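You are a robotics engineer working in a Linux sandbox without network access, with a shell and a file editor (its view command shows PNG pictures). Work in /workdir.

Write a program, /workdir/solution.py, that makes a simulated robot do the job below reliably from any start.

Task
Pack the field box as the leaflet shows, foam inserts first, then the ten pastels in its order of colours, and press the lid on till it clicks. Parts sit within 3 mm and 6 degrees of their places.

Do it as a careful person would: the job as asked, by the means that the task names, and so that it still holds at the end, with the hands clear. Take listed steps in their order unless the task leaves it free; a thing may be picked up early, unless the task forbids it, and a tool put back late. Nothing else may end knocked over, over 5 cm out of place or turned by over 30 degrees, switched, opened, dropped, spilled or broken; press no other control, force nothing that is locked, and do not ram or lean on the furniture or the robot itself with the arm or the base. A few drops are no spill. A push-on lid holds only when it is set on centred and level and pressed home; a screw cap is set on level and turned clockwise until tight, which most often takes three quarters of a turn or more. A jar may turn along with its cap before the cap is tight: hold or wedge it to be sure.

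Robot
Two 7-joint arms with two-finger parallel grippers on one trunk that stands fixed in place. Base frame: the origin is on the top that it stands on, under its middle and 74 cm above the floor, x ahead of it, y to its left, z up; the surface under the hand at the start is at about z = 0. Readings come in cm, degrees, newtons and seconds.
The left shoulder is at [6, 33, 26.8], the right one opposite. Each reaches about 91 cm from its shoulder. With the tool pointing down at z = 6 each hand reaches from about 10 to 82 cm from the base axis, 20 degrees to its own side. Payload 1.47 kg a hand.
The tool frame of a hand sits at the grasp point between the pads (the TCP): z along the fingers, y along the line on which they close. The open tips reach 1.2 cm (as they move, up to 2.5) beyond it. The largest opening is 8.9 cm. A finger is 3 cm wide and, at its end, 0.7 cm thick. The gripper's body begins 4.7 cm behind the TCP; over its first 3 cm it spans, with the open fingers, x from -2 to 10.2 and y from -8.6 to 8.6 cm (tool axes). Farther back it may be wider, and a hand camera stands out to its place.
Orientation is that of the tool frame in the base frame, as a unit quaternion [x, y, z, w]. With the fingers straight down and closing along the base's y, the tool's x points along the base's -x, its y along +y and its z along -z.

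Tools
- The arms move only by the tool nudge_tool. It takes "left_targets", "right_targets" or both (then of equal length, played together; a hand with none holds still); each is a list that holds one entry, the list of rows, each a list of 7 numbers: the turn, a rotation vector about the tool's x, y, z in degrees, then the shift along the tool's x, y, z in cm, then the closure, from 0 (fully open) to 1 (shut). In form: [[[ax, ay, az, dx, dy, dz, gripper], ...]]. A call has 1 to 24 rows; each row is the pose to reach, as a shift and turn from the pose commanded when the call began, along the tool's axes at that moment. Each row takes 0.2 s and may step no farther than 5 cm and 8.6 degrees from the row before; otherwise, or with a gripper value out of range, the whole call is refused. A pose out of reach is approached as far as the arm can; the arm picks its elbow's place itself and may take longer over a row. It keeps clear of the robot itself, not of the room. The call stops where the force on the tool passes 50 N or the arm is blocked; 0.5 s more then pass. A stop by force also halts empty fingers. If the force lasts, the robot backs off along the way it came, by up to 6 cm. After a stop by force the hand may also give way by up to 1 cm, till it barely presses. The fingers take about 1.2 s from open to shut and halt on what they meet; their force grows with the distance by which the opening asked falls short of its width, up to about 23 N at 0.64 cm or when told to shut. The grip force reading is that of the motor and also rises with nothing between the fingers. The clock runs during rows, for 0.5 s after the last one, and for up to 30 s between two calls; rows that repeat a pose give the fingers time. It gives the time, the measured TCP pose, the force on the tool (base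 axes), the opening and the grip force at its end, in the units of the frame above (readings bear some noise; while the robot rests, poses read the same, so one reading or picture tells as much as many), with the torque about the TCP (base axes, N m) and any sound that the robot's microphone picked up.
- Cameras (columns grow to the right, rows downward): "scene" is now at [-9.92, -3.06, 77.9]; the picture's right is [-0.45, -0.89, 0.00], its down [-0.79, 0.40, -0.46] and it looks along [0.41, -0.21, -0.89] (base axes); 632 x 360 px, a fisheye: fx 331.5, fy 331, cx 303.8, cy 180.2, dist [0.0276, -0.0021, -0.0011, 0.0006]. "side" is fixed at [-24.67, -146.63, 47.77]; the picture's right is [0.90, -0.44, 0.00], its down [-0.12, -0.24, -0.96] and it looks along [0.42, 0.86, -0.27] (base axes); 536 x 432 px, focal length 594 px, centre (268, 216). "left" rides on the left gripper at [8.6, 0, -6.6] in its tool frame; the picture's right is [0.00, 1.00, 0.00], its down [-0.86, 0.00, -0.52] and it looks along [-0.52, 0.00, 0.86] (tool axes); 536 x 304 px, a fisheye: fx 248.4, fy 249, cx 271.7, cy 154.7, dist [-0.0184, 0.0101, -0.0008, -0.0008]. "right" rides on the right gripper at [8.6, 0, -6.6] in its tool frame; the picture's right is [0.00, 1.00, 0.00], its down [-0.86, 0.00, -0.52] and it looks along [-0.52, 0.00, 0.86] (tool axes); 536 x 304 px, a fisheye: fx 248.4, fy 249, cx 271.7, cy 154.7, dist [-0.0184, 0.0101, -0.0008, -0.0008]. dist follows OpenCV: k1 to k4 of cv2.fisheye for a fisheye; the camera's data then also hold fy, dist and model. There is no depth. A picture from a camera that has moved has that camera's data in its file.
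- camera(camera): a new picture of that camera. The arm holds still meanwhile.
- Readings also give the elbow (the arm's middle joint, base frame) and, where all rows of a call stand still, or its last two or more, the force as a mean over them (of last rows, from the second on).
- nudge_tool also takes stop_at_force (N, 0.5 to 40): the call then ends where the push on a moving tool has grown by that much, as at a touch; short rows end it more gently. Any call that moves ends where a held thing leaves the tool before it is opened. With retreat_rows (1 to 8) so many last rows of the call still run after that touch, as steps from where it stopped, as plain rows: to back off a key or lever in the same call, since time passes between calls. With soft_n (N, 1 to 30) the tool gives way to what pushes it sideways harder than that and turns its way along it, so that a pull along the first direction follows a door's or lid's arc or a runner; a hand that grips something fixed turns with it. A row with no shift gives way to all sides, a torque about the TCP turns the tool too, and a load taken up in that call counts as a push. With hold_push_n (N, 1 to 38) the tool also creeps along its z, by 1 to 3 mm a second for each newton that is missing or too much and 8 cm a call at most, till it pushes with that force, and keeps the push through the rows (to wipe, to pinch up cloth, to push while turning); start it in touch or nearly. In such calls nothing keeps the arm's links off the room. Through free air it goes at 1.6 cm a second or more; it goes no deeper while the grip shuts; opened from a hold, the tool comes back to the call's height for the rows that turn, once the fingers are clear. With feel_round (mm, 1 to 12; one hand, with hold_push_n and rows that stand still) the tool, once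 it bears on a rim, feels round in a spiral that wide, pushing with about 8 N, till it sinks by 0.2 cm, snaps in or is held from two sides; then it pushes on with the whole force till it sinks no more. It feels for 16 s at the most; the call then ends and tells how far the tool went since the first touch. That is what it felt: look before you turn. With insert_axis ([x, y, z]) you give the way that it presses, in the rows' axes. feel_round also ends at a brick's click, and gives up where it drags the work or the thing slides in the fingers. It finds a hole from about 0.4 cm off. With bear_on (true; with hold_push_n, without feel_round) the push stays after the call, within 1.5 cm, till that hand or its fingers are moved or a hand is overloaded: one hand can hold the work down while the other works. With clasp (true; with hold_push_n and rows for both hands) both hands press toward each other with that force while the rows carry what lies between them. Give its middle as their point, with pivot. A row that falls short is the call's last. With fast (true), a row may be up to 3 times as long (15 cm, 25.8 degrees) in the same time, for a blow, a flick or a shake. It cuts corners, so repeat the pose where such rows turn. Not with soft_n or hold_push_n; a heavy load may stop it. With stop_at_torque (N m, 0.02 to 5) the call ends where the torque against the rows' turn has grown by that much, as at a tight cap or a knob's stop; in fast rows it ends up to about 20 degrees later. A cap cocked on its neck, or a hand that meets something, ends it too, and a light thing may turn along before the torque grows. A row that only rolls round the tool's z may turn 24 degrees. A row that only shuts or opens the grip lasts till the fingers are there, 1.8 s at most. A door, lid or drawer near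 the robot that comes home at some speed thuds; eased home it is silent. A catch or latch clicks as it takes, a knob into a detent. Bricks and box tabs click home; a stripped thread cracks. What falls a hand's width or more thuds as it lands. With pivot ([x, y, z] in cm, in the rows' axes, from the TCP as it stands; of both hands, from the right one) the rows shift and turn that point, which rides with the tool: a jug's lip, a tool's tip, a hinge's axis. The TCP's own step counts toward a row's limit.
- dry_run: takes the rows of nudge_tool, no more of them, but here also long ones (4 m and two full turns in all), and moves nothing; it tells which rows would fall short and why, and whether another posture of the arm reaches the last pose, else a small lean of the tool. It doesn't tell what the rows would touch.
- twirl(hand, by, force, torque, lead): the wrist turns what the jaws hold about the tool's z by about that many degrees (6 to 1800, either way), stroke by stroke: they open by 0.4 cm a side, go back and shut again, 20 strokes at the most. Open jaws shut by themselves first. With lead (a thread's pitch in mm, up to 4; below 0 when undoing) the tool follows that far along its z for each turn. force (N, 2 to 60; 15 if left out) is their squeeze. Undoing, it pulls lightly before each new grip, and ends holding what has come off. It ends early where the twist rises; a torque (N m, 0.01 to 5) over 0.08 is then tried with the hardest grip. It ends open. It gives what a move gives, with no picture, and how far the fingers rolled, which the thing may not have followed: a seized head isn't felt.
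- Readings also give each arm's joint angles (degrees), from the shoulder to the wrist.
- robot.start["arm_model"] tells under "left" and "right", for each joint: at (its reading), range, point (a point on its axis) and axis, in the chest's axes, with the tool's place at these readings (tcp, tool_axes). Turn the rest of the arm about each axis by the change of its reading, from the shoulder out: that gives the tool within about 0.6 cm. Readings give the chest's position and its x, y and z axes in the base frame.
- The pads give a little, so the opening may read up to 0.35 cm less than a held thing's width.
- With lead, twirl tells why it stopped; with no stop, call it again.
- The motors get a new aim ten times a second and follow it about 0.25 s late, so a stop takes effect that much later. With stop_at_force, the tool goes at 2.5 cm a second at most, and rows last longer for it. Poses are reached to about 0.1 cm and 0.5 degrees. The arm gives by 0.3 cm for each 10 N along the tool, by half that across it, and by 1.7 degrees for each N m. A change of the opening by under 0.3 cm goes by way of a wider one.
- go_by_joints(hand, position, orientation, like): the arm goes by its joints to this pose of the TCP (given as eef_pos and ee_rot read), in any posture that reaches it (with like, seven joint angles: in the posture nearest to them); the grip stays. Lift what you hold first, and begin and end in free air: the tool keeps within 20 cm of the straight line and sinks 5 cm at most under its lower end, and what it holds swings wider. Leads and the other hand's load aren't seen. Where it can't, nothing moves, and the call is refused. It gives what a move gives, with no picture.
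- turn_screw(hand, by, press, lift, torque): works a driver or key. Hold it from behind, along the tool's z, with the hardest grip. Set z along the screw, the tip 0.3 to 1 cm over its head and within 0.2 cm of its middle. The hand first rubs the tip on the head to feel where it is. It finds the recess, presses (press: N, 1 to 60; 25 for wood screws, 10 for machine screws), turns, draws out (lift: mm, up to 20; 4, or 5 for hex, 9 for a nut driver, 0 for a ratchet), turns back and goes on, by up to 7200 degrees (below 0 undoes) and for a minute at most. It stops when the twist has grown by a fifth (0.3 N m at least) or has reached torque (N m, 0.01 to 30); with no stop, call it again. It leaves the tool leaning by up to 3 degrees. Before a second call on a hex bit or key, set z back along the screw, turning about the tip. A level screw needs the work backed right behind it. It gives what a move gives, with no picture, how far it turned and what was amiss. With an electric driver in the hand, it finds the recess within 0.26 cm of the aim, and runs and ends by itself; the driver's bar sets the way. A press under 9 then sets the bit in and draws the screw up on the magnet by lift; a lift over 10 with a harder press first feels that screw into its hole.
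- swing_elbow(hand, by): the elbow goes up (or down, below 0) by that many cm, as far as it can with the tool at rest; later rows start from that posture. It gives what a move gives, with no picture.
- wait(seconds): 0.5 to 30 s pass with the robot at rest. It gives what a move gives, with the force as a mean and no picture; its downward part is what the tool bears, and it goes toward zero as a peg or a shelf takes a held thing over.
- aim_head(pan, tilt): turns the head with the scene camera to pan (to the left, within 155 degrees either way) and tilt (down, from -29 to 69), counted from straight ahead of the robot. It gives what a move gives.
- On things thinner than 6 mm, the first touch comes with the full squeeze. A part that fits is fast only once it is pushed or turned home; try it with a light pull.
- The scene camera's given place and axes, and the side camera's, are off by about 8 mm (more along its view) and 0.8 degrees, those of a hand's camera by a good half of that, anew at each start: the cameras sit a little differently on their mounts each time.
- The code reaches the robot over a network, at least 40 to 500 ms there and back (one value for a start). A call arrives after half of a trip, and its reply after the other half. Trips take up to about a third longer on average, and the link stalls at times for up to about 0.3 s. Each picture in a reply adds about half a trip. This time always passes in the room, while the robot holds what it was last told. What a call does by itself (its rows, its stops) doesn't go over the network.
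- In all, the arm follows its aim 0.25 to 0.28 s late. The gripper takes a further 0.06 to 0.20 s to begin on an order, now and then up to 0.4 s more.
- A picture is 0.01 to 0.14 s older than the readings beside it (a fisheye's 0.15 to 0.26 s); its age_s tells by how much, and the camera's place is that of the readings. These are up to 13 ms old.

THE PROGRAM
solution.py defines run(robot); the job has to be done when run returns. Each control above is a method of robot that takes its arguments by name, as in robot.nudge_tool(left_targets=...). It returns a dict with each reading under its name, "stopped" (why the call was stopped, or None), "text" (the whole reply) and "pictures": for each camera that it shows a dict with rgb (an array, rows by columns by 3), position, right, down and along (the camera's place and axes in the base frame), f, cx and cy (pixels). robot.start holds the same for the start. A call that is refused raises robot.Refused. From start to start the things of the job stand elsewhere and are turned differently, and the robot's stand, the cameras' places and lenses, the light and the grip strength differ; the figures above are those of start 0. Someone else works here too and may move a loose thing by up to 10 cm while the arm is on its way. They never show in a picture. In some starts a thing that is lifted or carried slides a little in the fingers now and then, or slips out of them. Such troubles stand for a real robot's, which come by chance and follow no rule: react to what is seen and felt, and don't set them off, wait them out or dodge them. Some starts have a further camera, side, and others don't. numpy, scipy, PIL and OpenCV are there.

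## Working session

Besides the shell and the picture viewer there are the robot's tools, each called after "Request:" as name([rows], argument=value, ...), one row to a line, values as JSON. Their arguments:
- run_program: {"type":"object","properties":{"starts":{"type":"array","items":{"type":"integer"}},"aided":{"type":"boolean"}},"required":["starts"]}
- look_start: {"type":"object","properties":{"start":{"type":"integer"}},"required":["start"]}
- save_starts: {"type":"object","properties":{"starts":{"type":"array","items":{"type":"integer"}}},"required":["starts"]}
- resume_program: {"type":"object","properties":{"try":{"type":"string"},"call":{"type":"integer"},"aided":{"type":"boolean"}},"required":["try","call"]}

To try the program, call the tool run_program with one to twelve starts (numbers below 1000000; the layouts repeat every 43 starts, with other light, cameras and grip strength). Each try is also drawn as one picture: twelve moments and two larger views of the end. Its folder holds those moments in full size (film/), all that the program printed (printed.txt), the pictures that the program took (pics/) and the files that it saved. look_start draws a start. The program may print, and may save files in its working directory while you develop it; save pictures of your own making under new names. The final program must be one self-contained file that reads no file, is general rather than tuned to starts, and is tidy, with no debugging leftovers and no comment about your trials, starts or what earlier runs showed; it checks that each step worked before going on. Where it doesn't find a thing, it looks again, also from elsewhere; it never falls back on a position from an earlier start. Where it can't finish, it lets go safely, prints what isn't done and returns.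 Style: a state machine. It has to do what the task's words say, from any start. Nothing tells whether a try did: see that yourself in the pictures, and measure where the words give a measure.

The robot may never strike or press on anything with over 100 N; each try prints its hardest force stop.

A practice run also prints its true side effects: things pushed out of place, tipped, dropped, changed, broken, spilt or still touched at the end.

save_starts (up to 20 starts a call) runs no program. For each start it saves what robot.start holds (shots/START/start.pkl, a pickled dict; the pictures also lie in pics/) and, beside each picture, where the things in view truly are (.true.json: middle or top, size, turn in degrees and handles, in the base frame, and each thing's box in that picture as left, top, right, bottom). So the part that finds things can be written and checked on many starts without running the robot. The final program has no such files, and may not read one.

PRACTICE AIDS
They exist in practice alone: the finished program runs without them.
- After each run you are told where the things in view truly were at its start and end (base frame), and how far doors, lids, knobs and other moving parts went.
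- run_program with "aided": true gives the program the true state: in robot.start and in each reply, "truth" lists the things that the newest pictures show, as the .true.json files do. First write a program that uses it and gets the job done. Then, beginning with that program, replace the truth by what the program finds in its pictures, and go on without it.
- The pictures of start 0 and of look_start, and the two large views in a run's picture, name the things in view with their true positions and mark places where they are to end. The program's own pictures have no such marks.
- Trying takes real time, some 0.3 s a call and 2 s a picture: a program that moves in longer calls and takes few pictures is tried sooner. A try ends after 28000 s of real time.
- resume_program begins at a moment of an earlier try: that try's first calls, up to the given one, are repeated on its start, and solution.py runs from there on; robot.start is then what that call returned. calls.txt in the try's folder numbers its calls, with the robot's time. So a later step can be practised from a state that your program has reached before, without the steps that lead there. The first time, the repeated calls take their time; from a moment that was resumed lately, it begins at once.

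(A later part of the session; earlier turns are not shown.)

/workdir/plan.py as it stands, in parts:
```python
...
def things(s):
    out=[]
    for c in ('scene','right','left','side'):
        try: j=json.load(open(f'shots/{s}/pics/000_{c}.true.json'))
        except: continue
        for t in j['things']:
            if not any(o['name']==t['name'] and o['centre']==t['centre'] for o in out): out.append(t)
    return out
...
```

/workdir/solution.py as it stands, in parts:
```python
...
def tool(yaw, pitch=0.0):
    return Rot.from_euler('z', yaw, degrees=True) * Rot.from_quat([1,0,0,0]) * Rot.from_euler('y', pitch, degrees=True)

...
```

Request:
run_program(starts=[0], aided=true)

```text
start 0: the program ran to its end; ended at 47 s after 34 calls; force stops 0; side effects: none; picture: runs/005_start0/film.png
truly, at the start (base frame, cm): foam insert middle [23.3, -3.6, 1.8], turned -101.0 degrees; foam insert middle [27.8, -30.0, 1.8], turned -90.0 degrees; green block pastel middle [19.4, -51.4, 0.9], turned -177.0 degrees; teal block pastel middle [31.9, -70.5, 0.9], turned -144.0 degrees; blue block pastel middle [48.6, -51.1, 1.9], turned -108.0 degrees; purple block pastel middle [21.7, -64.4, 1.7], turned -86.0 degrees; white block pastel middle [49.1, -65.6, 1.9], turned 37.0 degrees; pink block pastel middle [28.7, -43.6, 1.9], turned 152.0 degrees; red block pastel middle [44.9, -72.5, 0.9], turned 100.0 degrees; orange block pastel middle [38.2, -59.1, 1.9], turned 5.0 degrees; yellow block pastel middle [49.1, -45.9, 1.9], turned -175.0 degrees; brown block pastel middle [18.8, -35.1, 0.9], turned -143.0 degrees; acrylic lid middle [41.6, 3.4, 4.1], turned -101.0 degrees; field box middle [42.8, -30.0, 2.1], turned -90.0 degrees;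 packing work board middle [37.3, -30.0, 0.9], turned -90.0 degrees; leaflet middle [63.9, -32.8, 13.3], turned -90.0 degrees
truly, at the end (base frame, cm): foam insert middle [23.3, -3.6, 1.8], turned -101.0 degrees; foam insert middle [30.9, -26.4, 1.8], turned -90.0 degrees; green block pastel middle [19.4, -51.4, 0.9], turned -177.0 degrees; teal block pastel middle [31.9, -70.5, 0.9], turned -144.0 degrees; blue block pastel middle [48.6, -51.1, 1.9], turned -108.0 degrees; purple block pastel middle [21.7, -64.4, 1.7], turned -86.0 degrees; white block pastel middle [49.1, -65.6, 1.9], turned 37.0 degrees; pink block pastel middle [28.7, -43.6, 1.9], turned 152.0 degrees; red block pastel middle [44.9, -72.5, 0.9], turned 100.0 degrees; orange block pastel middle [38.2, -59.1, 1.9], turned 5.0 degrees; yellow block pastel middle [49.1, -45.9, 1.9], turned -175.0 degrees; brown block pastel middle [18.8, -35.1, 0.9], turned -143.0 degrees; acrylic lid middle [41.6, 3.4, 4.1], turned -101.0 degrees; field box middle [42.8, -30.0, 2.1], turned -90.0 degrees; packing work board middle [37.3, -30.0, 0.9], turned -90.0 degrees; leaflet middle [63.9, -32.8, 13.3], turned -90.0 degrees
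 1.6], 'yaw': -101.0, 'tilt': 0, 'foot_top_z': [1.0, 2.6]}, {'name': 'foam insert', 'centre': [30.9, -26.4, 1.8], 'size': [18.6, 5.6, 1.6], 'yaw': -90.0, 'tilt': 0, 'foot_top_z': [1.0, 2.6]}, {'name': 'green block pastel', 'centre': [19.4, -51.4, 0.9], 'size': [1.8, 4.6, 1.8], 'yaw': -177.0, 'tilt': 0, 'foot_top_z': [0.0, 1.8]}, {'name': 'teal block pastel', 'centre': [31.9, -70.5, 0.9], 'size': [1.8, 4.6, 1.8], 'yaw': -144.0, 'tilt': 0, 'foot_top_z': [0.0, 1.8]}, {'name': 'blue block pastel', 'centre': [48.6, -51.1, 1.9], 'size': [1.8, 4.6, 1.8], 'yaw': -108.0, 'tilt': 0, 'foot_top_z': [1.0, 2.8]}, {'name': 'purple block pastel', 'centre': [21.7, -64.4, 1.7], 'size': [1.8, 4.6, 1.8], 'yaw': -86.0, 'tilt': 23, 'foot_top_z': [0.0, 3.5]}, {'name': 'white block pastel', 'centre': [49.1, -65.6, 1.9], 'size': [1.8, 4.6, 1.8], 'yaw': 37.0, 'tilt': 0, 'foot_top_z': [1.0, 2.8]}, {'name': 'pink block pastel', 'centre': [28.7, -43.6, 1.9], 'size': [1.8, 4.6, 1.8], 'yaw': 152.0, 'tilt': 0, 'foot_top_z': [1.0, 2.8]}, {'name': 'red block pastel', 'centre': [44.9, -72.5, 0.9], 'size': [1.8, 4.6, 1.8], 'yaw': 100.0, 'tilt': 0, 'foot_top_z': [0.0, 1.8]}, {'name': 'orange block pastel', 'centre': [38.2, -59.1, 1.9], 'size': [1.8, 4.6, 1.8], 'yaw': 5.0, 'tilt': 0, 'foot_top_z': [1.0, 2.8]}, {'name': 'yellow block pastel', 'centre': [49.1, -45.9, 1.9], 'size': [1.8, 4.6, 1.8], 'yaw': -175.0, 'tilt': 0, 'foot_top_z': [1.0, 2.8]}, {'name': 'brown block pastel', 'centre': [18.8, -35.1, 0.9], 'size': [1.8, 4.6, 1.8], 'yaw': -143.0, 'tilt': 0, 'foot_top_z': [0.0, 1.8]}, {'name': 'acrylic lid', 'centre': [41.6, 3.4, 4.1], 'size': [21.4, 14.8, 5.3], 'yaw': -101.0, 'tilt': 3, 'foot_top_z': [1.0, 7.1]}, {'name': 'field box', 'centre': [42.8, -30.0, 2.1], 'size': [21.9, 15.3, 2.2], 'yaw': -90.0, 'tilt':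 0, 'foot_top_z': [1.0, 3.2]}, {'name': 'packing work board', 'centre': [37.3, -30.0, 0.9], 'size': [76.0, 30.0, 1.8], 'yaw': -90.0, 'tilt': 0, 'foot_top_z': [0.0, 1.8]}, {'name': 'leaflet', 'centre': [63.9, -32.8, 13.3], 'size': [42.0, 19.3, 26.5], 'yaw': -90.0, 'tilt': 0, 'foot_top_z': [0.0, 26.5]}], 'pictures': {}}
GO right [25, -70, 30] 42.4 [24.85, -70.09, 29.99] [0.707, -0.707, 0.001, 0.0] [13.4, -32.0, -61.0, 116.6, -27.9, 81.3, 51.1] None
GO left [40, -20, 25] 46.3 [40.04, -19.97, 25.05] [0.0, 0.966, 0.001, 0.26] [30.8, 27.6, 44.8, 90.3, -52.4, 67.9, -89.1] None
REFUSED [50, -32, 22] it found no way there; nothing moved
REFUSED [50, -38, 22] it found no way there; nothing moved
```

```bash
cd /workdir; ls runs/005_start0 runs/005_start0/pics | head -60; cut -c1-420 runs/005_start0/printed.txt | grep -v "^left_\|^right_" | head -70; cat > sheet.py <<'E'
import sys,cv2,numpy as np
# sheet.py out cols scale files...
out,cols,s=sys.argv[1],int(sys.argv[2]),float(sys.argv[3]); T=[]
for f in sys.argv[4:]:
    im=cv2.imread(f); im=cv2.resize(im,None,fx=s,fy=s,interpolation=cv2.INTER_CUBIC if s>1 else cv2.INTER_AREA)
    if T: im=cv2.resize(im,T[0].shape[1::-1])
    cv2.putText(im,f.split('/')[-1][:-4],(5,16),0,0.5,(0,255,0),1); T.append(im)
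while len(T)%cols: T.append(T[0]*0)
cv2.imwrite(out,np.vstack([np.hstack(T[i:i+cols]) for i in range(0,len(T),cols)]))
E
python3 sheet.py v/a.png 3 1 $(ls runs/005_start0/pics/*right.png | sed -n 2,13p)
```

```text
runs/005_start0:
calls.txt
film
film.png
log.pkl
pics
printed.txt
solution.py

runs/005_start0/pics:
000_left.json
000_left.png
000_right.json
000_right.png
000_scene.json
000_scene.png
000_side.json
000_side.png
005_right.json
005_right.png
007_right.json
007_right.png
010_right.json
010_right.png
012_right.json
012_right.png
015_right.json
015_right.png
017_right.json
017_right.png
021_right.json
021_right.png
023_right.json
023_right.png
027_right.json
027_right.png
029_right.json
029_right.png
037_left.json
037_left.png
039_left.json
039_left.png
041_left.json
041_left.png
GO left [30, 35, 30] 3.9 [30.04, 34.97, 29.94] [0.707, 0.708, -0.001, -0.002] [-93.1, -83.7, 37.6, 137.8, 42.4, 116.6, 24.2] None
time_s: 3.9
chest position: [0.0, 0.0, 26.78]
chest axes: [[1.0, 0.0, 0.0], [0.0, 1.0, 0.0], [0.0, 0.0, 1.0]]
head pan, tilt: [-26.7, 62.8]
GO right [30, -45, 30] 6.7 [29.96, -44.94, 30.01] [1.0, 0.002, 0.001, -0.001] [7.0, -47.1, -22.9, 140.0, -16.4, 84.9, -7.8] None
GO right [ 38.93034311 -30.          36.91381361] 8.0 [38.95, -29.97, 36.9] [0.964, 0.001, 0.266, 0.002] [20.4, -54.7, -8.1, 146.6, -16.4, 58.3, 18.8] None
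dict_keys(['stopped', 'text', 'taken', 'truth', 'pictures'])
taken
GO right [ 38.88468507 -30.          16.91361572] 9.8 [38.89, -29.95, 16.92] [0.963, -0.002, 0.269, 0.0] [35.7, -51.5, -39.6, 171.6, -63.6, 33.5, 49.6] None
GO right [ 42.8        -30.99772754  17.38668791] 12.7 [42.79, -31.0, 17.4] [0.697, 0.696, 0.121, -0.124] [77.4, -64.6, -73.2, 139.1, -44.2, 69.5, -56.3] None
GO right [ 42.8        -29.00227246  17.38668791] 16.8 [42.81, -29.04, 17.36] [0.696, -0.696, 0.123, 0.123] [-23.8, -14.4, 38.8, 139.2, -12.4, 57.5, 110.8] None
GO right [ 42.90638574 -29.96127876  12.66232539] 18.6 [42.9, -29.93, 12.66] [-0.17, 0.982, -0.015, -0.086] [-66.2, -9.9, 71.2, 136.8, 8.0, 56.5, 159.3] None
GO right [ 38.86413895 -24.           7.91352668] 23.2 [38.86, -24.01, 7.93] [0.964, -0.001, 0.266, 0.0] [47.0, -5.4, -5.5, 169.1, 69.7, -21.8, -31.2] None
REFUSED [ 23.87327056 -30.          11.91356625] it found no way there; nothing moved
GO right [ 27.8   -30.328   9.096] 25.5 [27.77, -30.34, 9.06] [0.708, 0.706, 0.0, -0.002] [-8.1, -43.0, 20.0, 175.4, 18.7, 47.5, -96.1] None
GO right [ 26.438 -30.      7.384] 28.9 [26.44, -30.01, 7.41] [1.0, 0.0, 0.003, -0.001] [93.7, -25.5, -69.6, 155.2, 141.5, -40.7, -123.0] None
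REFUSED [37.68696797  3.4        19.91362562] it found no way there; nothing moved
GO right [41.6    6.174 16.232] 33.8 [41.61, 6.12, 16.18] [0.706, 0.708, 0.0, 0.0] [163.2, -59.3, -90.5, 104.6, -60.2, 82.1, -4.5] None
GO right [41.6        -4.94747838 15.8006612 ] 36.8 [41.64, -5.0, 15.79] [-0.695, 0.697, 0.123, 0.124] [53.3, -4.1, -20.5, 137.5, 25.5, 37.9, 103.8] None
GO right [35, -20, 30] 39.0 [34.96, -20.01, 30.04] [1.0, 0.0, 0.002, -0.003] [57.8, -36.3, -25.4, 133.8, -14.9, 79.8, 39.4] None
dict_keys(['stopped', 'text', 'time_s', 'left_eef_pos', 'left_ee_rot', 'left_force', 'left_moment', 'left_grip_width', 'left_grip_force', 'left_joint angles', 'left_elbow', 'right_eef_pos', 'right_ee_rot', 'right_force', 'right_moment', 'right_grip_width', 'right_grip_force', 'right_joint angles', 'right_elbow', "right joints allow a turn about the tool's z of", 'chest position', 'chest axes', 'head pan, tilt', 'trut
right joints allow a turn about the tool's z of: [200.0, -280.0]
chest position: [0.0, 0.0, 26.78]
chest axes: [[1.0, 0.0, 0.0], [0.0, 1.0, 0.0], [0.0, 0.0, 1.0]]
head pan, tilt: [-26.7, 62.8] dict_keys([])
{'stopped': None, 'text': 'right hand would fall short: row 2, 3, 4 (row 2: joint 2, 4 at its end (1 is at the shoulder); short by 8.9 cm and 0.0 degrees; no clear posture reaches the last pose from here)', 'right hand would fall short': 'row 2, 3, 4 (row 2: joint 2, 4 at its end (1 is at the shoulder); short by 8.9 cm and 0.0 degrees; no clear posture reaches the last pose from here)', 'truth': [{'name': 'foam inser
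GO right [25, -70, 30] 42.4 [24.85, -70.09, 29.99] [0.707, -0.707, 0.001, 0.0] [13.4, -32.0, -61.0, 116.6, -27.9, 81.3, 51.1] None
GO left [40, -20, 25] 46.3 [40.04, -19.97, 25.05] [0.0, 0.966, 0.001, 0.26] [30.8, 27.6, 44.8, 90.3, -52.4, 67.9, -89.1] None
REFUSED [50, -32, 22] it found no way there; nothing moved
REFUSED [50, -38, 22] it found no way there; nothing moved
```

View /workdir/v/a.png

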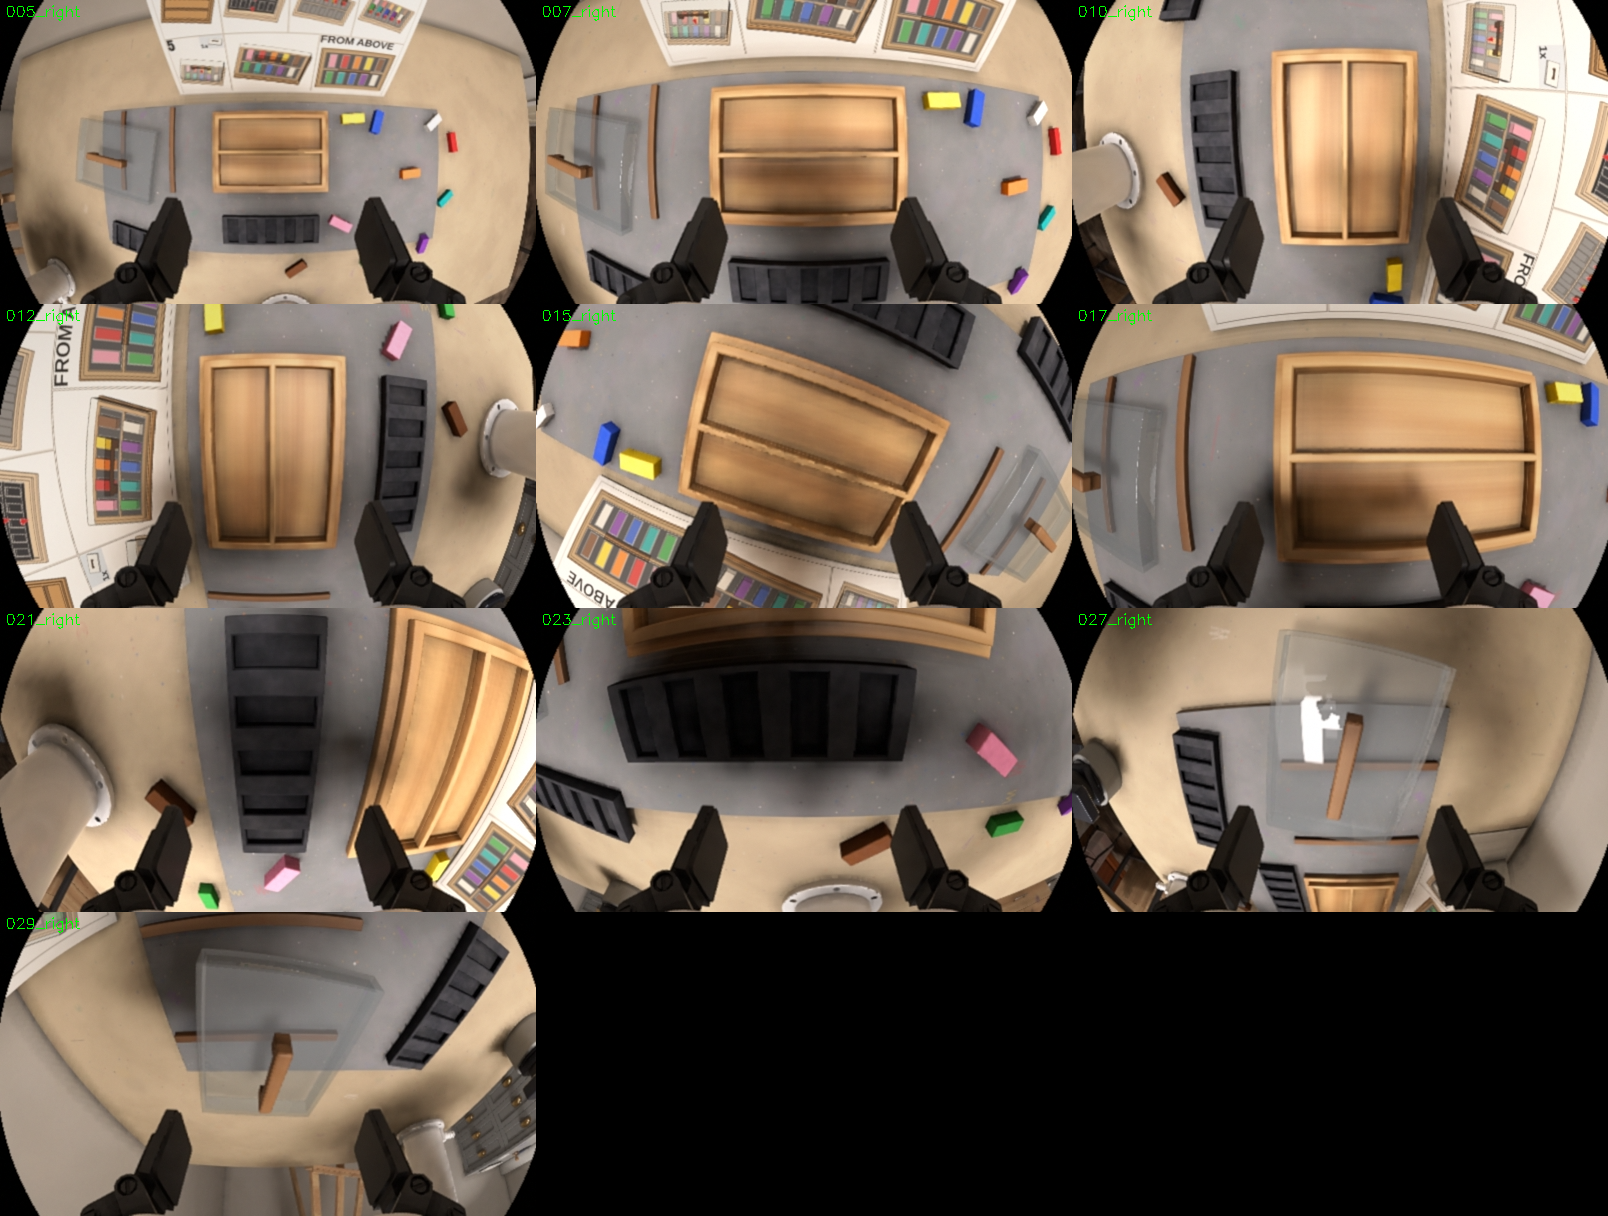

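```bash
cd /workdir; python3 - <<'E'
import cv2
im=cv2.imread('runs/005_start0/pics/037_left.png')
im=cv2.rotate(im,cv2.ROTATE_180)
cv2.imwrite('v/a.png',cv2.resize(im,None,fx=2.5,fy=2.5,interpolation=cv2.INTER_CUBIC))
E
```

```text
(no output)
```

View /workdir/v/a.png

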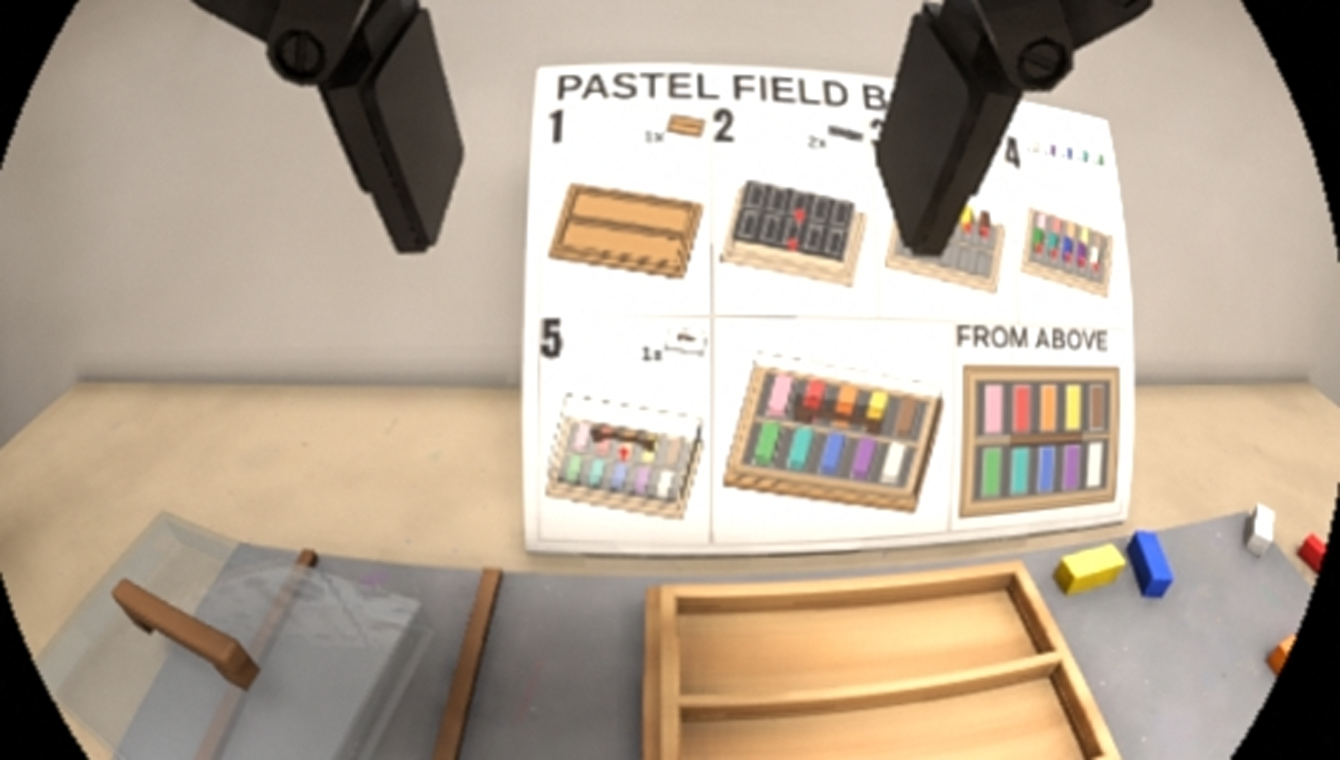

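View /workdir/runs/005_start0/film.png

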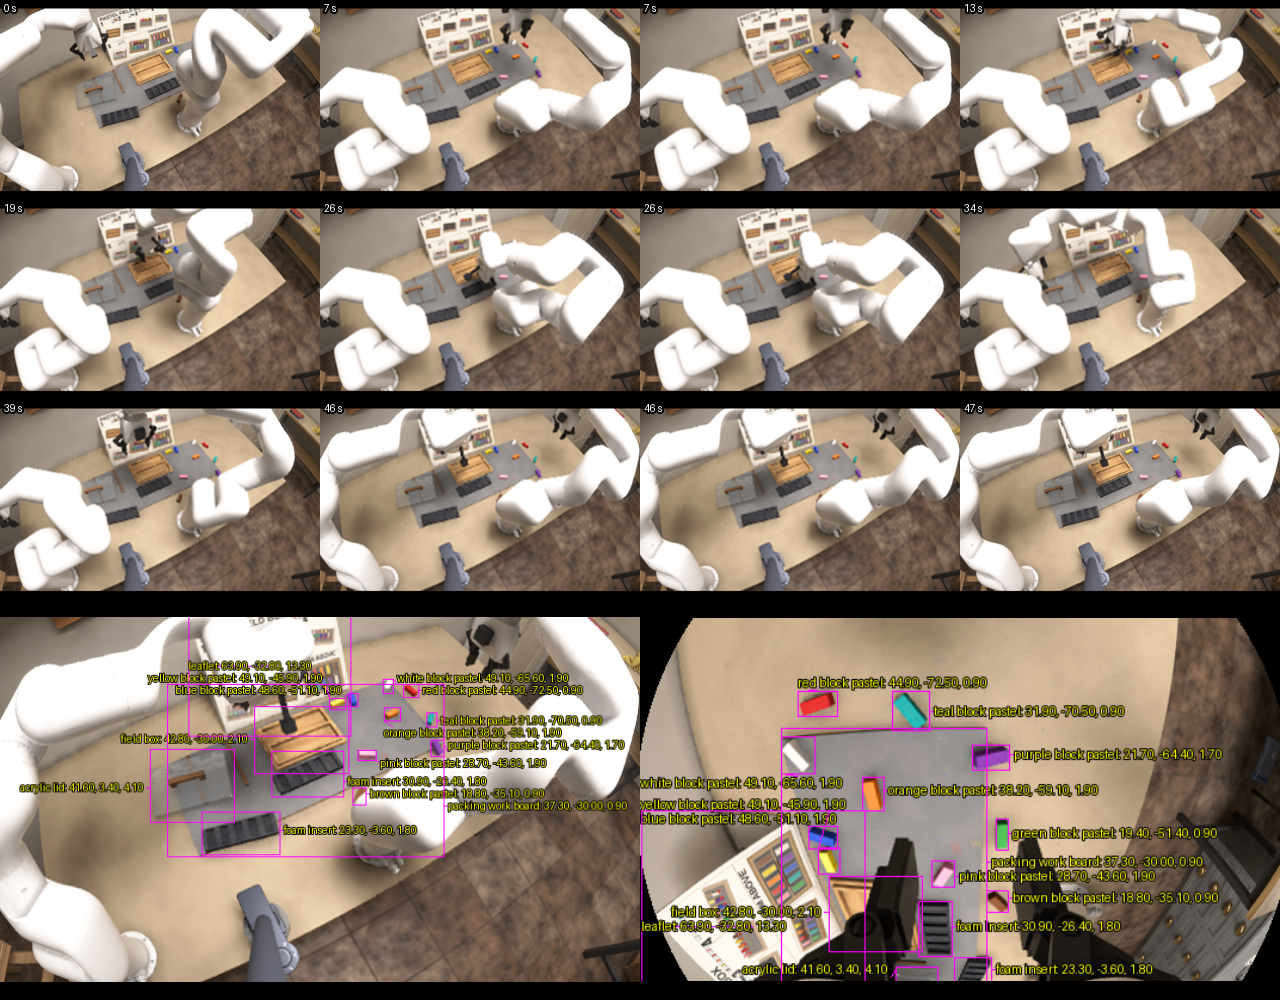

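```bash
cd /workdir; cat > cam0.py <<'E'
import numpy as np,cv2,pickle
def project(p,P):
    R=np.array([p['right'],p['down'],p['along']]); q=(P-p['position'])@R.T
    r=np.hypot(q[...,0],q[...,1]); th=np.arctan2(r,q[...,2]); k=p['dist']; t2=th*th
    d=th*(1+t2*(k[0]+t2*(k[1]+t2*(k[2]+t2*k[3]))))/np.maximum(r,1e-9)
    return np.stack([p['cx']+p['f']*q[...,0]*d,p['cy']+p['fy']*q[...,1]*d],-1)
def ortho(p,c,z,w,h,s,gain=1):
    u,v=np.meshgrid(np.arange(int(w*s))/s-w/2,np.arange(int(h*s))/s-h/2)
    P=np.stack([c[0]-v,c[1]-u,0*u+z],-1); uv=project(p,P).astype(np.float32)
    im=cv2.remap(p['rgb'][...,::-1].copy(),uv[...,0],uv[...,1],cv2.INTER_CUBIC)
    im=np.clip(im*float(gain),0,255).astype(np.uint8)
    for i in range(-20,21):
        x=int((w/2+i)*s); y=int((h/2+i)*s)
        cv2.line(im,(x,0),(x,12 if i%5 else 25),(0,255,0)); cv2.line(im,(0,y),(12 if i%5 else 25,y),(0,255,0))
    return im
E
python3 - <<'E'
from cam0 import *
L=dict(pickle.load(open('runs/005_start0/log.pkl','rb')))
g=lambda t:L[t]['pictures']['right']
a=np.hstack([ortho(g('box0'),(42.8,-30),3.2,24,17,32),ortho(g('box90'),(42.8,-30),3.2,24,17,32)])
b=np.hstack([ortho(g('foam90'),(27.8,-30),2.6,24,9,32,2.5),ortho(g('foam0'),(30.9,-26.4),2.6,24,9,32,4)])
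cv2.imwrite('v/a.png',np.vstack([a,b]))
E
```

```text
(no output)
```

View /workdir/v/a.png

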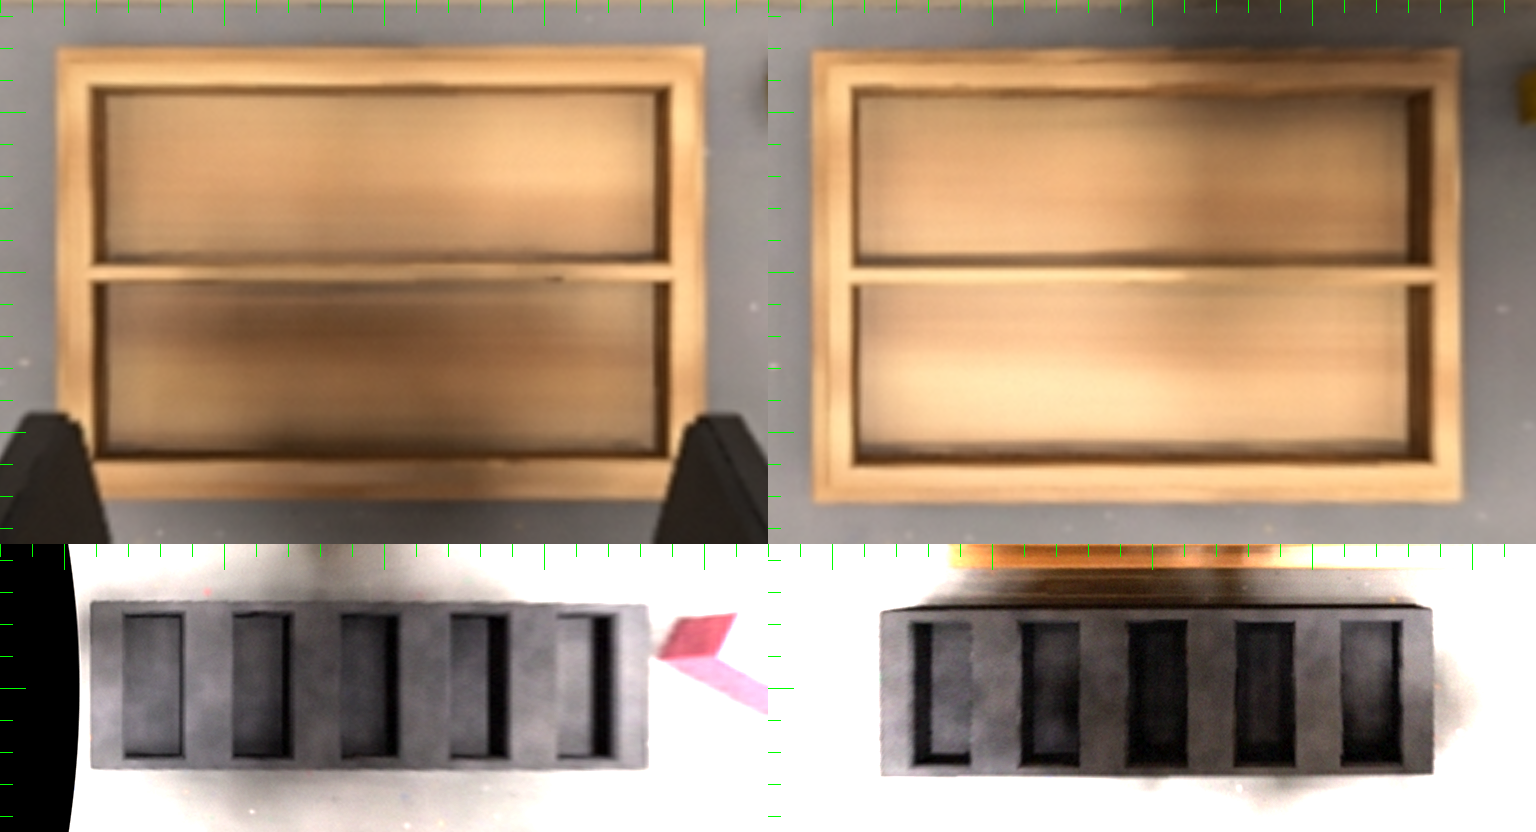

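```bash
cd /workdir; python3 - <<'E'
import pickle,numpy as np
from plan import things
rs=[]
for s in range(43):
    for t in things(s):
        c=t['centre']; r=np.hypot(c[0]-6,c[1]+33)
        if any(k in t['name'] for k in('pastel','foam','lid')): rs.append((round(r,1),s,t['name'].split()[0],c,t['yaw'],t['tilt'],round(np.hypot(c[0]-6,c[1]-33),1)))
rs.sort()
for r in rs[:22]: print(r)
print(len(rs),sum(r[0]<20 for r in rs))
for r in rs[-18:]: print(r)
d=pickle.load(open('shots/0/start.pkl','rb'));m=d['arm_model']['right']
from scipy.spatial.transform import Rotation as Rot
def fk(q):
    T=np.eye(4)
    for a,p,dq in zip(m['axis'],m['point'],np.radians(np.array(q)-m['at'])):
        R=Rot.from_rotvec(np.array(a)/np.linalg.norm(a)*dq).as_matrix();E=np.eye(4);E[:3,:3]=R;E[:3,3]=p-R@p;T=T@E
    return T[:3,:3]@m['tcp']+T[:3,3]+d['chest position'],T[:3,:3]@np.array(m['tool_axes']).T
import re,ast
for l in open('runs/005_start0/printed.txt'):
    if l.startswith('GO right'):
        a=[ast.literal_eval(x) for x in re.findall(r'\[[^\]]*\]',l)[1:]]
        p,R=fk(a[2]); print(np.round(p-a[0],2),np.round((Rot.from_matrix(R)*Rot.from_quat(a[1]).inv()).as_rotvec(degrees=True),2))
E
cat runs/005_start0/calls.txt | cut -c1-150 | head -20
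```

```text
(np.float64(10.1), 10, 'pink', [14.1, -39.1, 0.9], 159.0, 0, np.float64(72.6))
(np.float64(11.7), 26, 'teal', [16.9, -28.7, 1.8], 87.0, 25, np.float64(62.7))
(np.float64(12.1), 36, 'teal', [17.8, -30.3, 0.9], 3.0, 0, np.float64(64.4))
(np.float64(12.2), 41, 'foam', [14.2, -24.0, 1.6], -2.0, 5, np.float64(57.6))
(np.float64(12.3), 24, 'orange', [17.9, -36.3, 0.9], -53.0, 0, np.float64(70.3))
(np.float64(12.3), 34, 'white', [18.0, -30.5, 0.9], -9.0, 0, np.float64(64.6))
(np.float64(12.8), 11, 'yellow', [16.5, -40.4, 1.6], 143.0, 23, np.float64(74.1))
(np.float64(12.9), 25, 'blue', [18.9, -33.1, 0.9], 73.0, 0, np.float64(67.3))
(np.float64(12.9), 30, 'white', [18.9, -33.2, 1.9], 132.0, 0, np.float64(67.4))
(np.float64(12.9), 37, 'red', [18.7, -35.2, 0.9], -105.0, 0, np.float64(69.4))
(np.float64(13.0), 0, 'brown', [18.8, -35.1, 0.9], -143.0, 0, np.float64(69.3))
(np.float64(13.1), 37, 'orange', [19.0, -31.4, 0.9], -88.0, 0, np.float64(65.7))
(np.float64(13.3), 1, 'yellow', [19.2, -31.8, 0.9], -61.0, 0, np.float64(66.1))
(np.float64(13.5), 13, 'orange', [15.7, -23.6, 1.5], -69.0, 15, np.float64(57.4))
(np.float64(13.6), 2, 'foam', [18.3, -27.2, 1.4], -105.0, 6, np.float64(61.4))
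(np.float64(13.7), 19, 'orange', [17.9, -26.3, 0.9], 126.0, 0, np.float64(60.5))
(np.float64(13.8), 35, 'pink', [19.8, -32.3, 0.9], 116.0, 0, np.float64(66.7))
(np.float64(13.9), 3, 'brown', [19.2, -28.8, 0.9], 142.0, 0, np.float64(63.2))
(np.float64(14.3), 41, 'purple', [14.7, -44.3, 0.9], 40.0, 0, np.float64(77.8))
(np.float64(14.4), 10, 'blue', [14.6, -21.4, 0.9], -56.0, 0, np.float64(55.1))
(np.float64(14.5), 30, 'red', [15.9, -22.4, 1.5], 138.0, 17, np.float64(56.3))
(np.float64(14.6), 5, 'yellow', [20.2, -36.2, 1.4], -115.0, 13, np.float64(70.6))
559 70
(np.float64(68.4), 39, 'teal', [67.8, -62.3, 1.9], -71.0, 0, np.float64(113.6))
(np.float64(68.5), 14, 'blue', [74.5, -34.2, 1.9], -163.0, 0, np.float64(96.0))
(np.float64(68.7), 27, 'brown', [72.5, -50.3, 1.9], -70.0, 0, np.float64(106.6))
(np.float64(69.0), 20, 'white', [70.9, -56.4, 1.9], -43.0, 0, np.float64(110.5))
(np.float64(71.0), 39, 'brown', [73.3, -55.6, 1.9], 149.0, 0, np.float64(111.3))
(np.float64(71.2), 20, 'red', [77.0, -38.5, 1.9], -57.0, 0, np.float64(100.8))
(np.float64(71.9), 14, 'yellow', [70.2, -65.4, 0.9], -70.0, 90, np.float64(117.5))
(np.float64(72.8), 20, 'green', [76.3, -52.1, 1.9], 65.0, 0, np.float64(110.4))
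(np.float64(72.9), 27, 'green', [78.8, -35.7, 1.9], 131.0, 0, np.float64(100.1))
(np.float64(73.1), 27, 'teal', [73.0, -62.2, 0.9], 145.0, 0, np.float64(116.4))
(np.float64(74.6), 39, 'pink', [78.8, -49.4, 1.9], 89.0, 0, np.float64(110.0))
(np.float64(75.3), 14, 'white', [77.9, -55.5, 0.9], 140.0, 0, np.float64(114.0))
(np.float64(76.3), 20, 'pink', [75.4, -64.7, 0.9], 155.0, 0, np.float64(119.8))
(np.float64(78.6), 20, 'brown', [80.8, -57.1, 0.9], 78.0, 0, np.float64(117.1))
(np.float64(79.6), 39, 'green', [82.1, -56.4, 0.9], -179.0, 0, np.float64(117.4))
(np.float64(79.8), 14, 'red', [85.7, -36.0, 0.9], 57.0, 90, np.float64(105.4))
(np.float64(79.8), 20, 'blue', [85.7, -36.5, 0.9], -160.0, 90, np.float64(105.7))
(np.float64(85.8), 14, 'pink', [90.4, -48.2, 0.9], 48.0, 0, np.float64(117.1))
[ 0.    0.03 -0.02] [0.1  0.02 0.01]
[-0.   -0.01 -0.02] [-0.01 -0.09 -0.02]
[-0.03 -0.02 -0.03] [-0.03  0.03 -0.07]
[ 0.02 -0.02  0.01] [ 0.08 -0.08  0.08]
[ 0.01  0.01 -0.02] [ 0.07 -0.04  0.11]
[ 0.   -0.04 -0.02] [ 0.    0.09 -0.02]
[-0.01  0.   -0.03] [-0.02 -0.02  0.04]
[0.03 0.   0.02] [ 0.01 -0.02  0.16]
[-0.01 -0.03 -0.01] [-0.13  0.03  0.06]
[-0.    0.06  0.01] [ 0.08  0.01 -0.08]
[ 0.01  0.04 -0.01] [-0.    0.02 -0.03]
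[-0.    0.02  0.02] [-0.12  0.02  0.07]
[ 0.04  0.03 -0.05] [ 0.08 -0.    0.01]
1 3.9 s go_by_joints
2 6.7 s go_by_joints
3 8.0 s go_by_joints
4 8.0 s camera
5 9.8 s go_by_joints
6 9.8 s camera
7 12.7 s go_by_joints
8 12.8 s camera
9 16.8 s go_by_joints
10 16.9 s camera
11 18.6 s go_by_joints
12 18.7 s camera
13 23.2 s go_by_joints
14 23.3 s camera
15 25.5 s go_by_joints
16 25.6 s camera
17 28.9 s go_by_joints
18 28.9 s camera
19 33.8 s go_by_joints
20 33.8 s camera
```

```bash
mkdir -p /workdir/parts && cd /workdir && cat > parts/10_geometry.py <<'E'

# ---------------------------------------------------------------------------
# Poses (4 x 4 matrices, cm) and solids (rows of x0, x1, y0, y1, z0, z1)
# ---------------------------------------------------------------------------

UP = np.array([0.0, 0.0, 1.0])


def pose(position=(0, 0, 0), rotation=None):
    T = np.eye(4)
    T[:3, 3] = position
    if rotation is not None:
        T[:3, :3] = rotation
    return T


def turn(axis, degrees):
    return pose(rotation=Rotation.from_euler(axis, degrees, degrees=True).as_matrix())


def shift(x=0.0, y=0.0, z=0.0):
    return pose((x, y, z))


def flat(x, y, z, yaw):
    return shift(x, y, z) @ turn("z", yaw)


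def twist(v):
    """The pose for a shift v[:3] and a rotation vector v[3:6] in degrees."""
    return pose(v[:3], Rotation.from_rotvec(np.array(v[3:6]), degrees=True).as_matrix())


def untwist(T):
    return np.r_[T[:3, 3], Rotation.from_matrix(T[:3, :3]).as_rotvec(degrees=True)]


def inverse(T):
    return pose(-T[:3, :3].T @ T[:3, 3], T[:3, :3].T)


def apply(T, points):
    return np.asarray(points, float) @ T[:3, :3].T + T[:3, 3]


def blend(A, B, share):
    return A @ twist(share * untwist(inverse(A) @ B))


def gap(A, B):
    """Distance in cm and angle in degrees between two poses."""
    v = untwist(inverse(A) @ B)
    return np.linalg.norm(v[:3]), np.linalg.norm(v[3:])


def yaw_of(T):
    return np.degrees(np.arctan2(T[1, 0], T[0, 0]))


def tilt_of(T):
    return np.degrees(np.arccos(np.clip(abs(T[2, 2]), 0, 1)))


def wrap(degrees, period=360.0):
    return (degrees + period / 2) % period - period / 2


def at_height(T, z):
    return pose((T[0, 3], T[1, 3], z), T[:3, :3])


def slab(x, y, z0, z1, at=(0.0, 0.0)):
    """A solid of size x by y about a point, between two heights."""
    return [at[0] - x / 2, at[0] + x / 2, at[1] - y / 2, at[1] + y / 2, z0, z1]


def corners(solid):
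    return np.array(list(itertools.product(solid[0:2], solid[2:4], solid[4:6])), float)


def distance_to(solids, points):
    """Signed distance from each point to the nearest of the solids."""
    solids = np.atleast_2d(solids)
    p = points[..., None, :]
    out = np.maximum(solids[:, 0::2] - p, p - solids[:, 1::2])
    return (np.linalg.norm(np.maximum(out, 0), axis=-1) + np.minimum(out.max(-1), 0)).min(-1)


def hidden_by(solids, eye, points):
    """Which points are hidden from the eye by the solids."""
    solids = np.atleast_2d(solids)
    ray = (eye - points)[:, None, :]
    ray = np.where(np.abs(ray) < 1e-9, 1e-9, ray)
    a = (solids[:, 0::2] - points[:, None, :]) / ray
    b = (solids[:, 1::2] - points[:, None, :]) / ray
    enter, leave = np.minimum(a, b).max(-1), np.maximum(a, b).min(-1)
    return ((leave > np.maximum(enter, 0)) & (enter < 1)).any(-1)


FINGERS_DOWN = turn("x", 180)
E
cat > parts/30_arm.py <<'E'

# ---------------------------------------------------------------------------
# The arm's kinematics
# ---------------------------------------------------------------------------

class Chain:
    """Forward and inverse kinematics of one arm, for many postures at once."""

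    def __init__(self, start, side):
        model = start["arm_model"][side]
        chest = pose(start["chest position"], np.array(start["chest axes"]).T)
        axes = np.array(model["axis"]) @ chest[:3, :3].T
        self.axes = axes / np.linalg.norm(axes, axis=1, keepdims=True)
        self.points = apply(chest, model["point"])
        self.tool = chest @ pose(model["tcp"], Rotation.from_matrix(np.array(model["tool_axes"]).T).as_matrix())
        self.at = np.array(model["at"])
        self.low, self.high = np.array(model["range"]).T
        self.shoulder = self.points[0]
        self.sense = np.sign(self.axes[0, 2])

    def forward(self, q):
        """Tool poses, joint points and joint axes for postures q (n x 7, degrees)."""
        q = np.atleast_2d(q)
        angle = np.radians(q - self.at)
        R, t = np.tile(np.eye(3), (len(q), 1, 1)), np.zeros((len(q), 3))
        points, axes = [], []
        for j, (axis, point) in enumerate(zip(self.axes, self.points)):
            points.append(R @ point + t)
            axes.append(R @ axis)
            K = np.cross(np.eye(3), axis)
            a = angle[:, j, None, None]
            R = R @ (np.eye(3) + np.sin(a) * K + (1 - np.cos(a)) * (K @ K))
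            t = points[-1] - R @ point
        T = np.tile(np.eye(4), (len(q), 1, 1))
        T[:, :3, :3] = R @ self.tool[:3, :3]
        T[:, :3, 3] = R @ self.tool[:3, 3] + t
        return T, np.stack(points, 1), np.stack(axes, 1)

    def solve(self, targets, seeds=None, margin=3.0, rounds=40):
        """Postures for the tool poses, elbow up, and whether each reaches its pose."""
        targets = np.array(targets).reshape(-1, 4, 4)
        q = self.seeds(targets) if seeds is None else np.broadcast_to(seeds, (len(targets), 7)).astype(float)
        low, high = self.low + margin, self.high - margin
        for step in range(rounds + 1):
            T, points, axes = self.forward(q)
            spin = Rotation.from_matrix(targets[:, :3, :3] @ T[:, :3, :3].transpose(0, 2, 1)).as_rotvec()
            error = np.hstack([(targets[:, :3, 3] - T[:, :3, 3]) / 30, spin])
            if step == rounds:
                break
            J = np.concatenate([np.cross(axes, T[:, None, :3, 3] - points) / 30, axes], 2).transpose(0, 2, 1)
            push = np.einsum("nij,ni->nj", J, error)
            J = J * ~(((q <= low) & (push < 0)) | ((q >= high) & (push > 0)))[:, None, :]
            inv = J.transpose(0, 2, 1) @ np.linalg.inv(J @ J.transpose(0, 2, 1) + 5e-4 * np.eye(6))
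            relax = -np.radians(q) * [0, 0, 0.3, 0, 0.05, 0, 0] * (step < 0.7 * rounds)
            dq = np.degrees(relax + np.einsum("nij,nj->ni", inv, error - np.einsum("nij,nj->ni", J, relax)))
            q = np.clip(q + dq * np.minimum(1, 20 / (np.abs(dq).max(1, keepdims=True) + 1e-9)), low, high)
        return q, np.linalg.norm(error, axis=1) < 2e-3

    def seeds(self, targets):
        wrist = targets[:, :3, 3] - 24 * targets[:, :3, 2] - self.shoulder
        bearing = np.degrees(np.arctan2(wrist[:, 1], wrist[:, 0]))
        yaw = np.degrees(np.arctan2(targets[:, 0, 1], -targets[:, 1, 1]))
        q = np.tile([0.0, 0, 0, 125, 0, 55, 0], (len(targets), 1))
        q[:, 0] = self.sense * bearing
        q[:, 6] = np.clip(self.sense * wrap(bearing - yaw), -170, 170)
        return q
E
cat > parts/00_head.py <<'E'
import itertools

import cv2
import numpy as np
from scipy import ndimage
from scipy.optimize import linear_sum_assignment
from scipy.spatial.transform import Rotation
E
cat parts/00_head.py parts/10_geometry.py parts/30_arm.py > lib0.py; python3 - <<'E'
from lib0 import *
import pickle,time
np.set_printoptions(precision=1,suppress=True,linewidth=150)
d=pickle.load(open('shots/0/start.pkl','rb'))
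for side,y in(('right',-33),('left',33)):
    c=Chain(d,side)
    Ts=[flat(6+r,y,z,yaw)@turn('y',t)@FINGERS_DOWN for r,z,yaw,t in[(30,4,0,0),(40,4,90,0),(40,4,160,0),(20,3,0,0),(16,3,0,0),(13,3,0,20),(10,3,0,35),(70,3,0,0),(80,3,0,-30),(84,3,0,-45),(35,45,0,-31)]]
    t=time.time();q,ok=c.solve(Ts);print(time.time()-t);print(np.c_[q,ok])
E
```

```text
0.047623634338378906
[[   0.    -8.2    0.   163.4   -0.    24.7    0.     1. ]
 [   0.     7.9   -0.   143.6   -0.    28.5  -90.     1. ]
 [   0.     7.9   -0.   143.6   -0.    28.5 -160.     1. ]
 [  41.7  -46.   -66.1  178.   -64.4   46.9   39.2    1. ]
 [  50.1 -112.8  -91.3  178.   -89.9  114.6   48.8    0. ]
 [  28.   -31.9  -38.9  178.   -26.1   52.1   17.7    1. ]
 [   0.   -14.     0.   172.2   -0.    56.8    0.     1. ]
 [   0.    61.7    0.    54.8   -0.    63.5    0.     1. ]
 [   0.    65.1    0.    60.8    0.    24.1    0.     1. ]
 [   0.    73.     0.    55.6    0.     6.5   -0.     1. ]
 [   0.   -46.1   -0.   130.     0.    65.1   -0.     1. ]]
0.044825077056884766
[[   0.    -8.2   -0.   163.4    0.    24.8   -0.     1. ]
 [   0.     7.9    0.   143.6    0.    28.5   90.     1. ]
 [  -0.     7.9    0.   143.6    0.    28.5  160.     1. ]
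 [  41.7  -46.1  -66.1  178.   -64.4   46.9   39.2    1. ]
 [  50.  -113.   -91.5  178.   -90.1  115.1   48.8    0. ]
 [  28.   -31.9  -38.8  178.   -26.1   52.1   17.6    1. ]
 [   0.   -14.    -0.   172.2    0.    56.9   -0.     1. ]
 [  -0.    61.7    0.    54.8    0.    63.5   -0.     1. ]
 [  -0.    65.1    0.    60.8    0.    24.1   -0.     1. ]
 [  -0.    73.     0.    55.6    0.     6.5   -0.     1. ]
 [   0.   -46.1   -0.   130.     0.    65.1    0.     1. ]]
```

```bash
cd /workdir && cat > explore_common.py <<'E'
import pickle
class X:
    def __init__(s,robot):
        s.r=robot; s.state=dict(robot.start); s.chain={h:Chain(robot.start,h) for h in('left','right')}; s.log=[]; s.grip={'left':0,'right':0}
    def up(s,r): s.state.update(r); return r
    def T(s,h='right'): return pose(s.state[h+'_eef_pos'],Rotation.from_quat(s.state[h+'_ee_rot']).as_matrix())
    def go(s,T,h='right'):
        q,ok=s.chain[h].solve(T)
        if not ok[0]: print('no ik',T[:3,3]); return None
        try:
            r=s.up(s.r.go_by_joints(hand=h,position=T[:3,3].tolist(),orientation=Rotation.from_matrix(T[:3,:3]).as_quat().tolist(),like=q[0].tolist()))
            print('GO',r['time_s'],np.round(untwist(inverse(T)@s.T(h)),2),np.round(np.array(r[h+'_joint angles'])-q[0]),r['stopped']); return r
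        except s.r.Refused as e: print('REFUSED',T[:3,3],q,e)
    def move(s,T,grip=None,h='right',step=3,hold=0,**kw):
        if grip is not None: s.grip[h]=grip
        v=untwist(inverse(s.T(h))@T); n=int(max(1,np.ceil(np.linalg.norm(v[:3])/step),np.ceil(np.linalg.norm(v[3:])/8)))
        rows=[[*map(float,v[3:]*k/n),*map(float,v[:3]*k/n),s.grip[h]] for k in range(1,n+1)]
        r=s.up(s.r.nudge_tool(**{h+'_targets':[rows+[rows[-1]]*hold]},**kw))
        print('MOVE',r['time_s'],np.round(untwist(inverse(T)@s.T(h)),2),r[h+'_eef_pos'],r[h+'_force'],r[h+'_grip_width'],r[h+'_grip_force'],r['stopped'],r.get('sound',''))
        return r
    def pic(s,tag,h='right'):
        w=s.up(s.r.wait(seconds=0.5)); r=s.r.camera(camera=h)
        s.log.append(dict(tag=tag,pic=r['pictures'][h],T=s.T(h),truth=r.get('truth'),state={k:v for k,v in w.items() if k not in('text','truth','pictures')}))
    def look(s,c,yaw,dist,pitch,tag):
        R=turn('z',yaw)@FINGERS_DOWN@turn('y',pitch)
        p=np.array(c)-apply(R,[-0.517,0,0.856])*dist-apply(R,[8.6,0,-6.6])
        if s.go(pose(p,R[:3,:3])): s.pic(tag)
    def save(s): pickle.dump(s.log,open('log.pkl','wb'))
def find(truth,name): return [t for t in truth if name in t['name']]
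E
cat > ex1.py <<'E'
def run(robot):
    x=X(robot); tr=robot.start['truth']
    b=find(tr,'field box')[0]; c=np.array(b['centre']); Y=b['yaw']+90
    x.go(flat(20,62,35,100)@FINGERS_DOWN,'left')
    x.look([45,-25,0],0,55,31,'over')
    for yaw,dist,pitch in[(0,25,31),(90,25,20),(-90,25,20),(150,25,10),(-150,20,0),(0,19,0),(90,19,0),(-90,19,0),(-90,22,-15),(0,35,10),(45,18,31)]:
        x.look(c,Y+yaw,dist,pitch,'box')
    for f in find(tr,'foam'):
        for yaw,dist,pitch in[(90,20,10),(-90,20,10),(0,20,-10),(40,17,0)]:
            x.look(f['centre'],yaw,dist,pitch,'foam')
    l=find(tr,'lid')[0]
    for yaw,dist,pitch in[(90,24,20),(0,22,0),(-45,22,10),(180,22,0),(-90,24,-20),(170,24,-25),(45,20,31)]:
        x.look(l['centre'],yaw,dist,pitch,'lid')
    T=flat(c[0],c[1],12,Y)@FINGERS_DOWN
    x.go(T)
    for g in(0,.2,.4,.6,.7,.8,.9,1): x.move(T,grip=g,hold=3)
    x.pic('shut')
    for i in range(4):
        T2=T@shift(0.3*i,-0.2*i,0.5*i)
        for k in range(3): x.move(T2)
    B=flat(c[0],c[1],0,Y)
    for p in[(3,0),(0,0),(0,9.9),(0,14)]:
        x.move(B@flat(*p,7,0)@FINGERS_DOWN)
        x.move(B@flat(*p,2,0)@FINGERS_DOWN,step=0.25,stop_at_force=3)
        print(x.state['text'][:300] if p[0] else '')
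        x.move(B@flat(*p,7,0)@FINGERS_DOWN)
    x.save()
E
cat lib0.py explore_common.py ex1.py > solution.py
```

```text
(no output)
```

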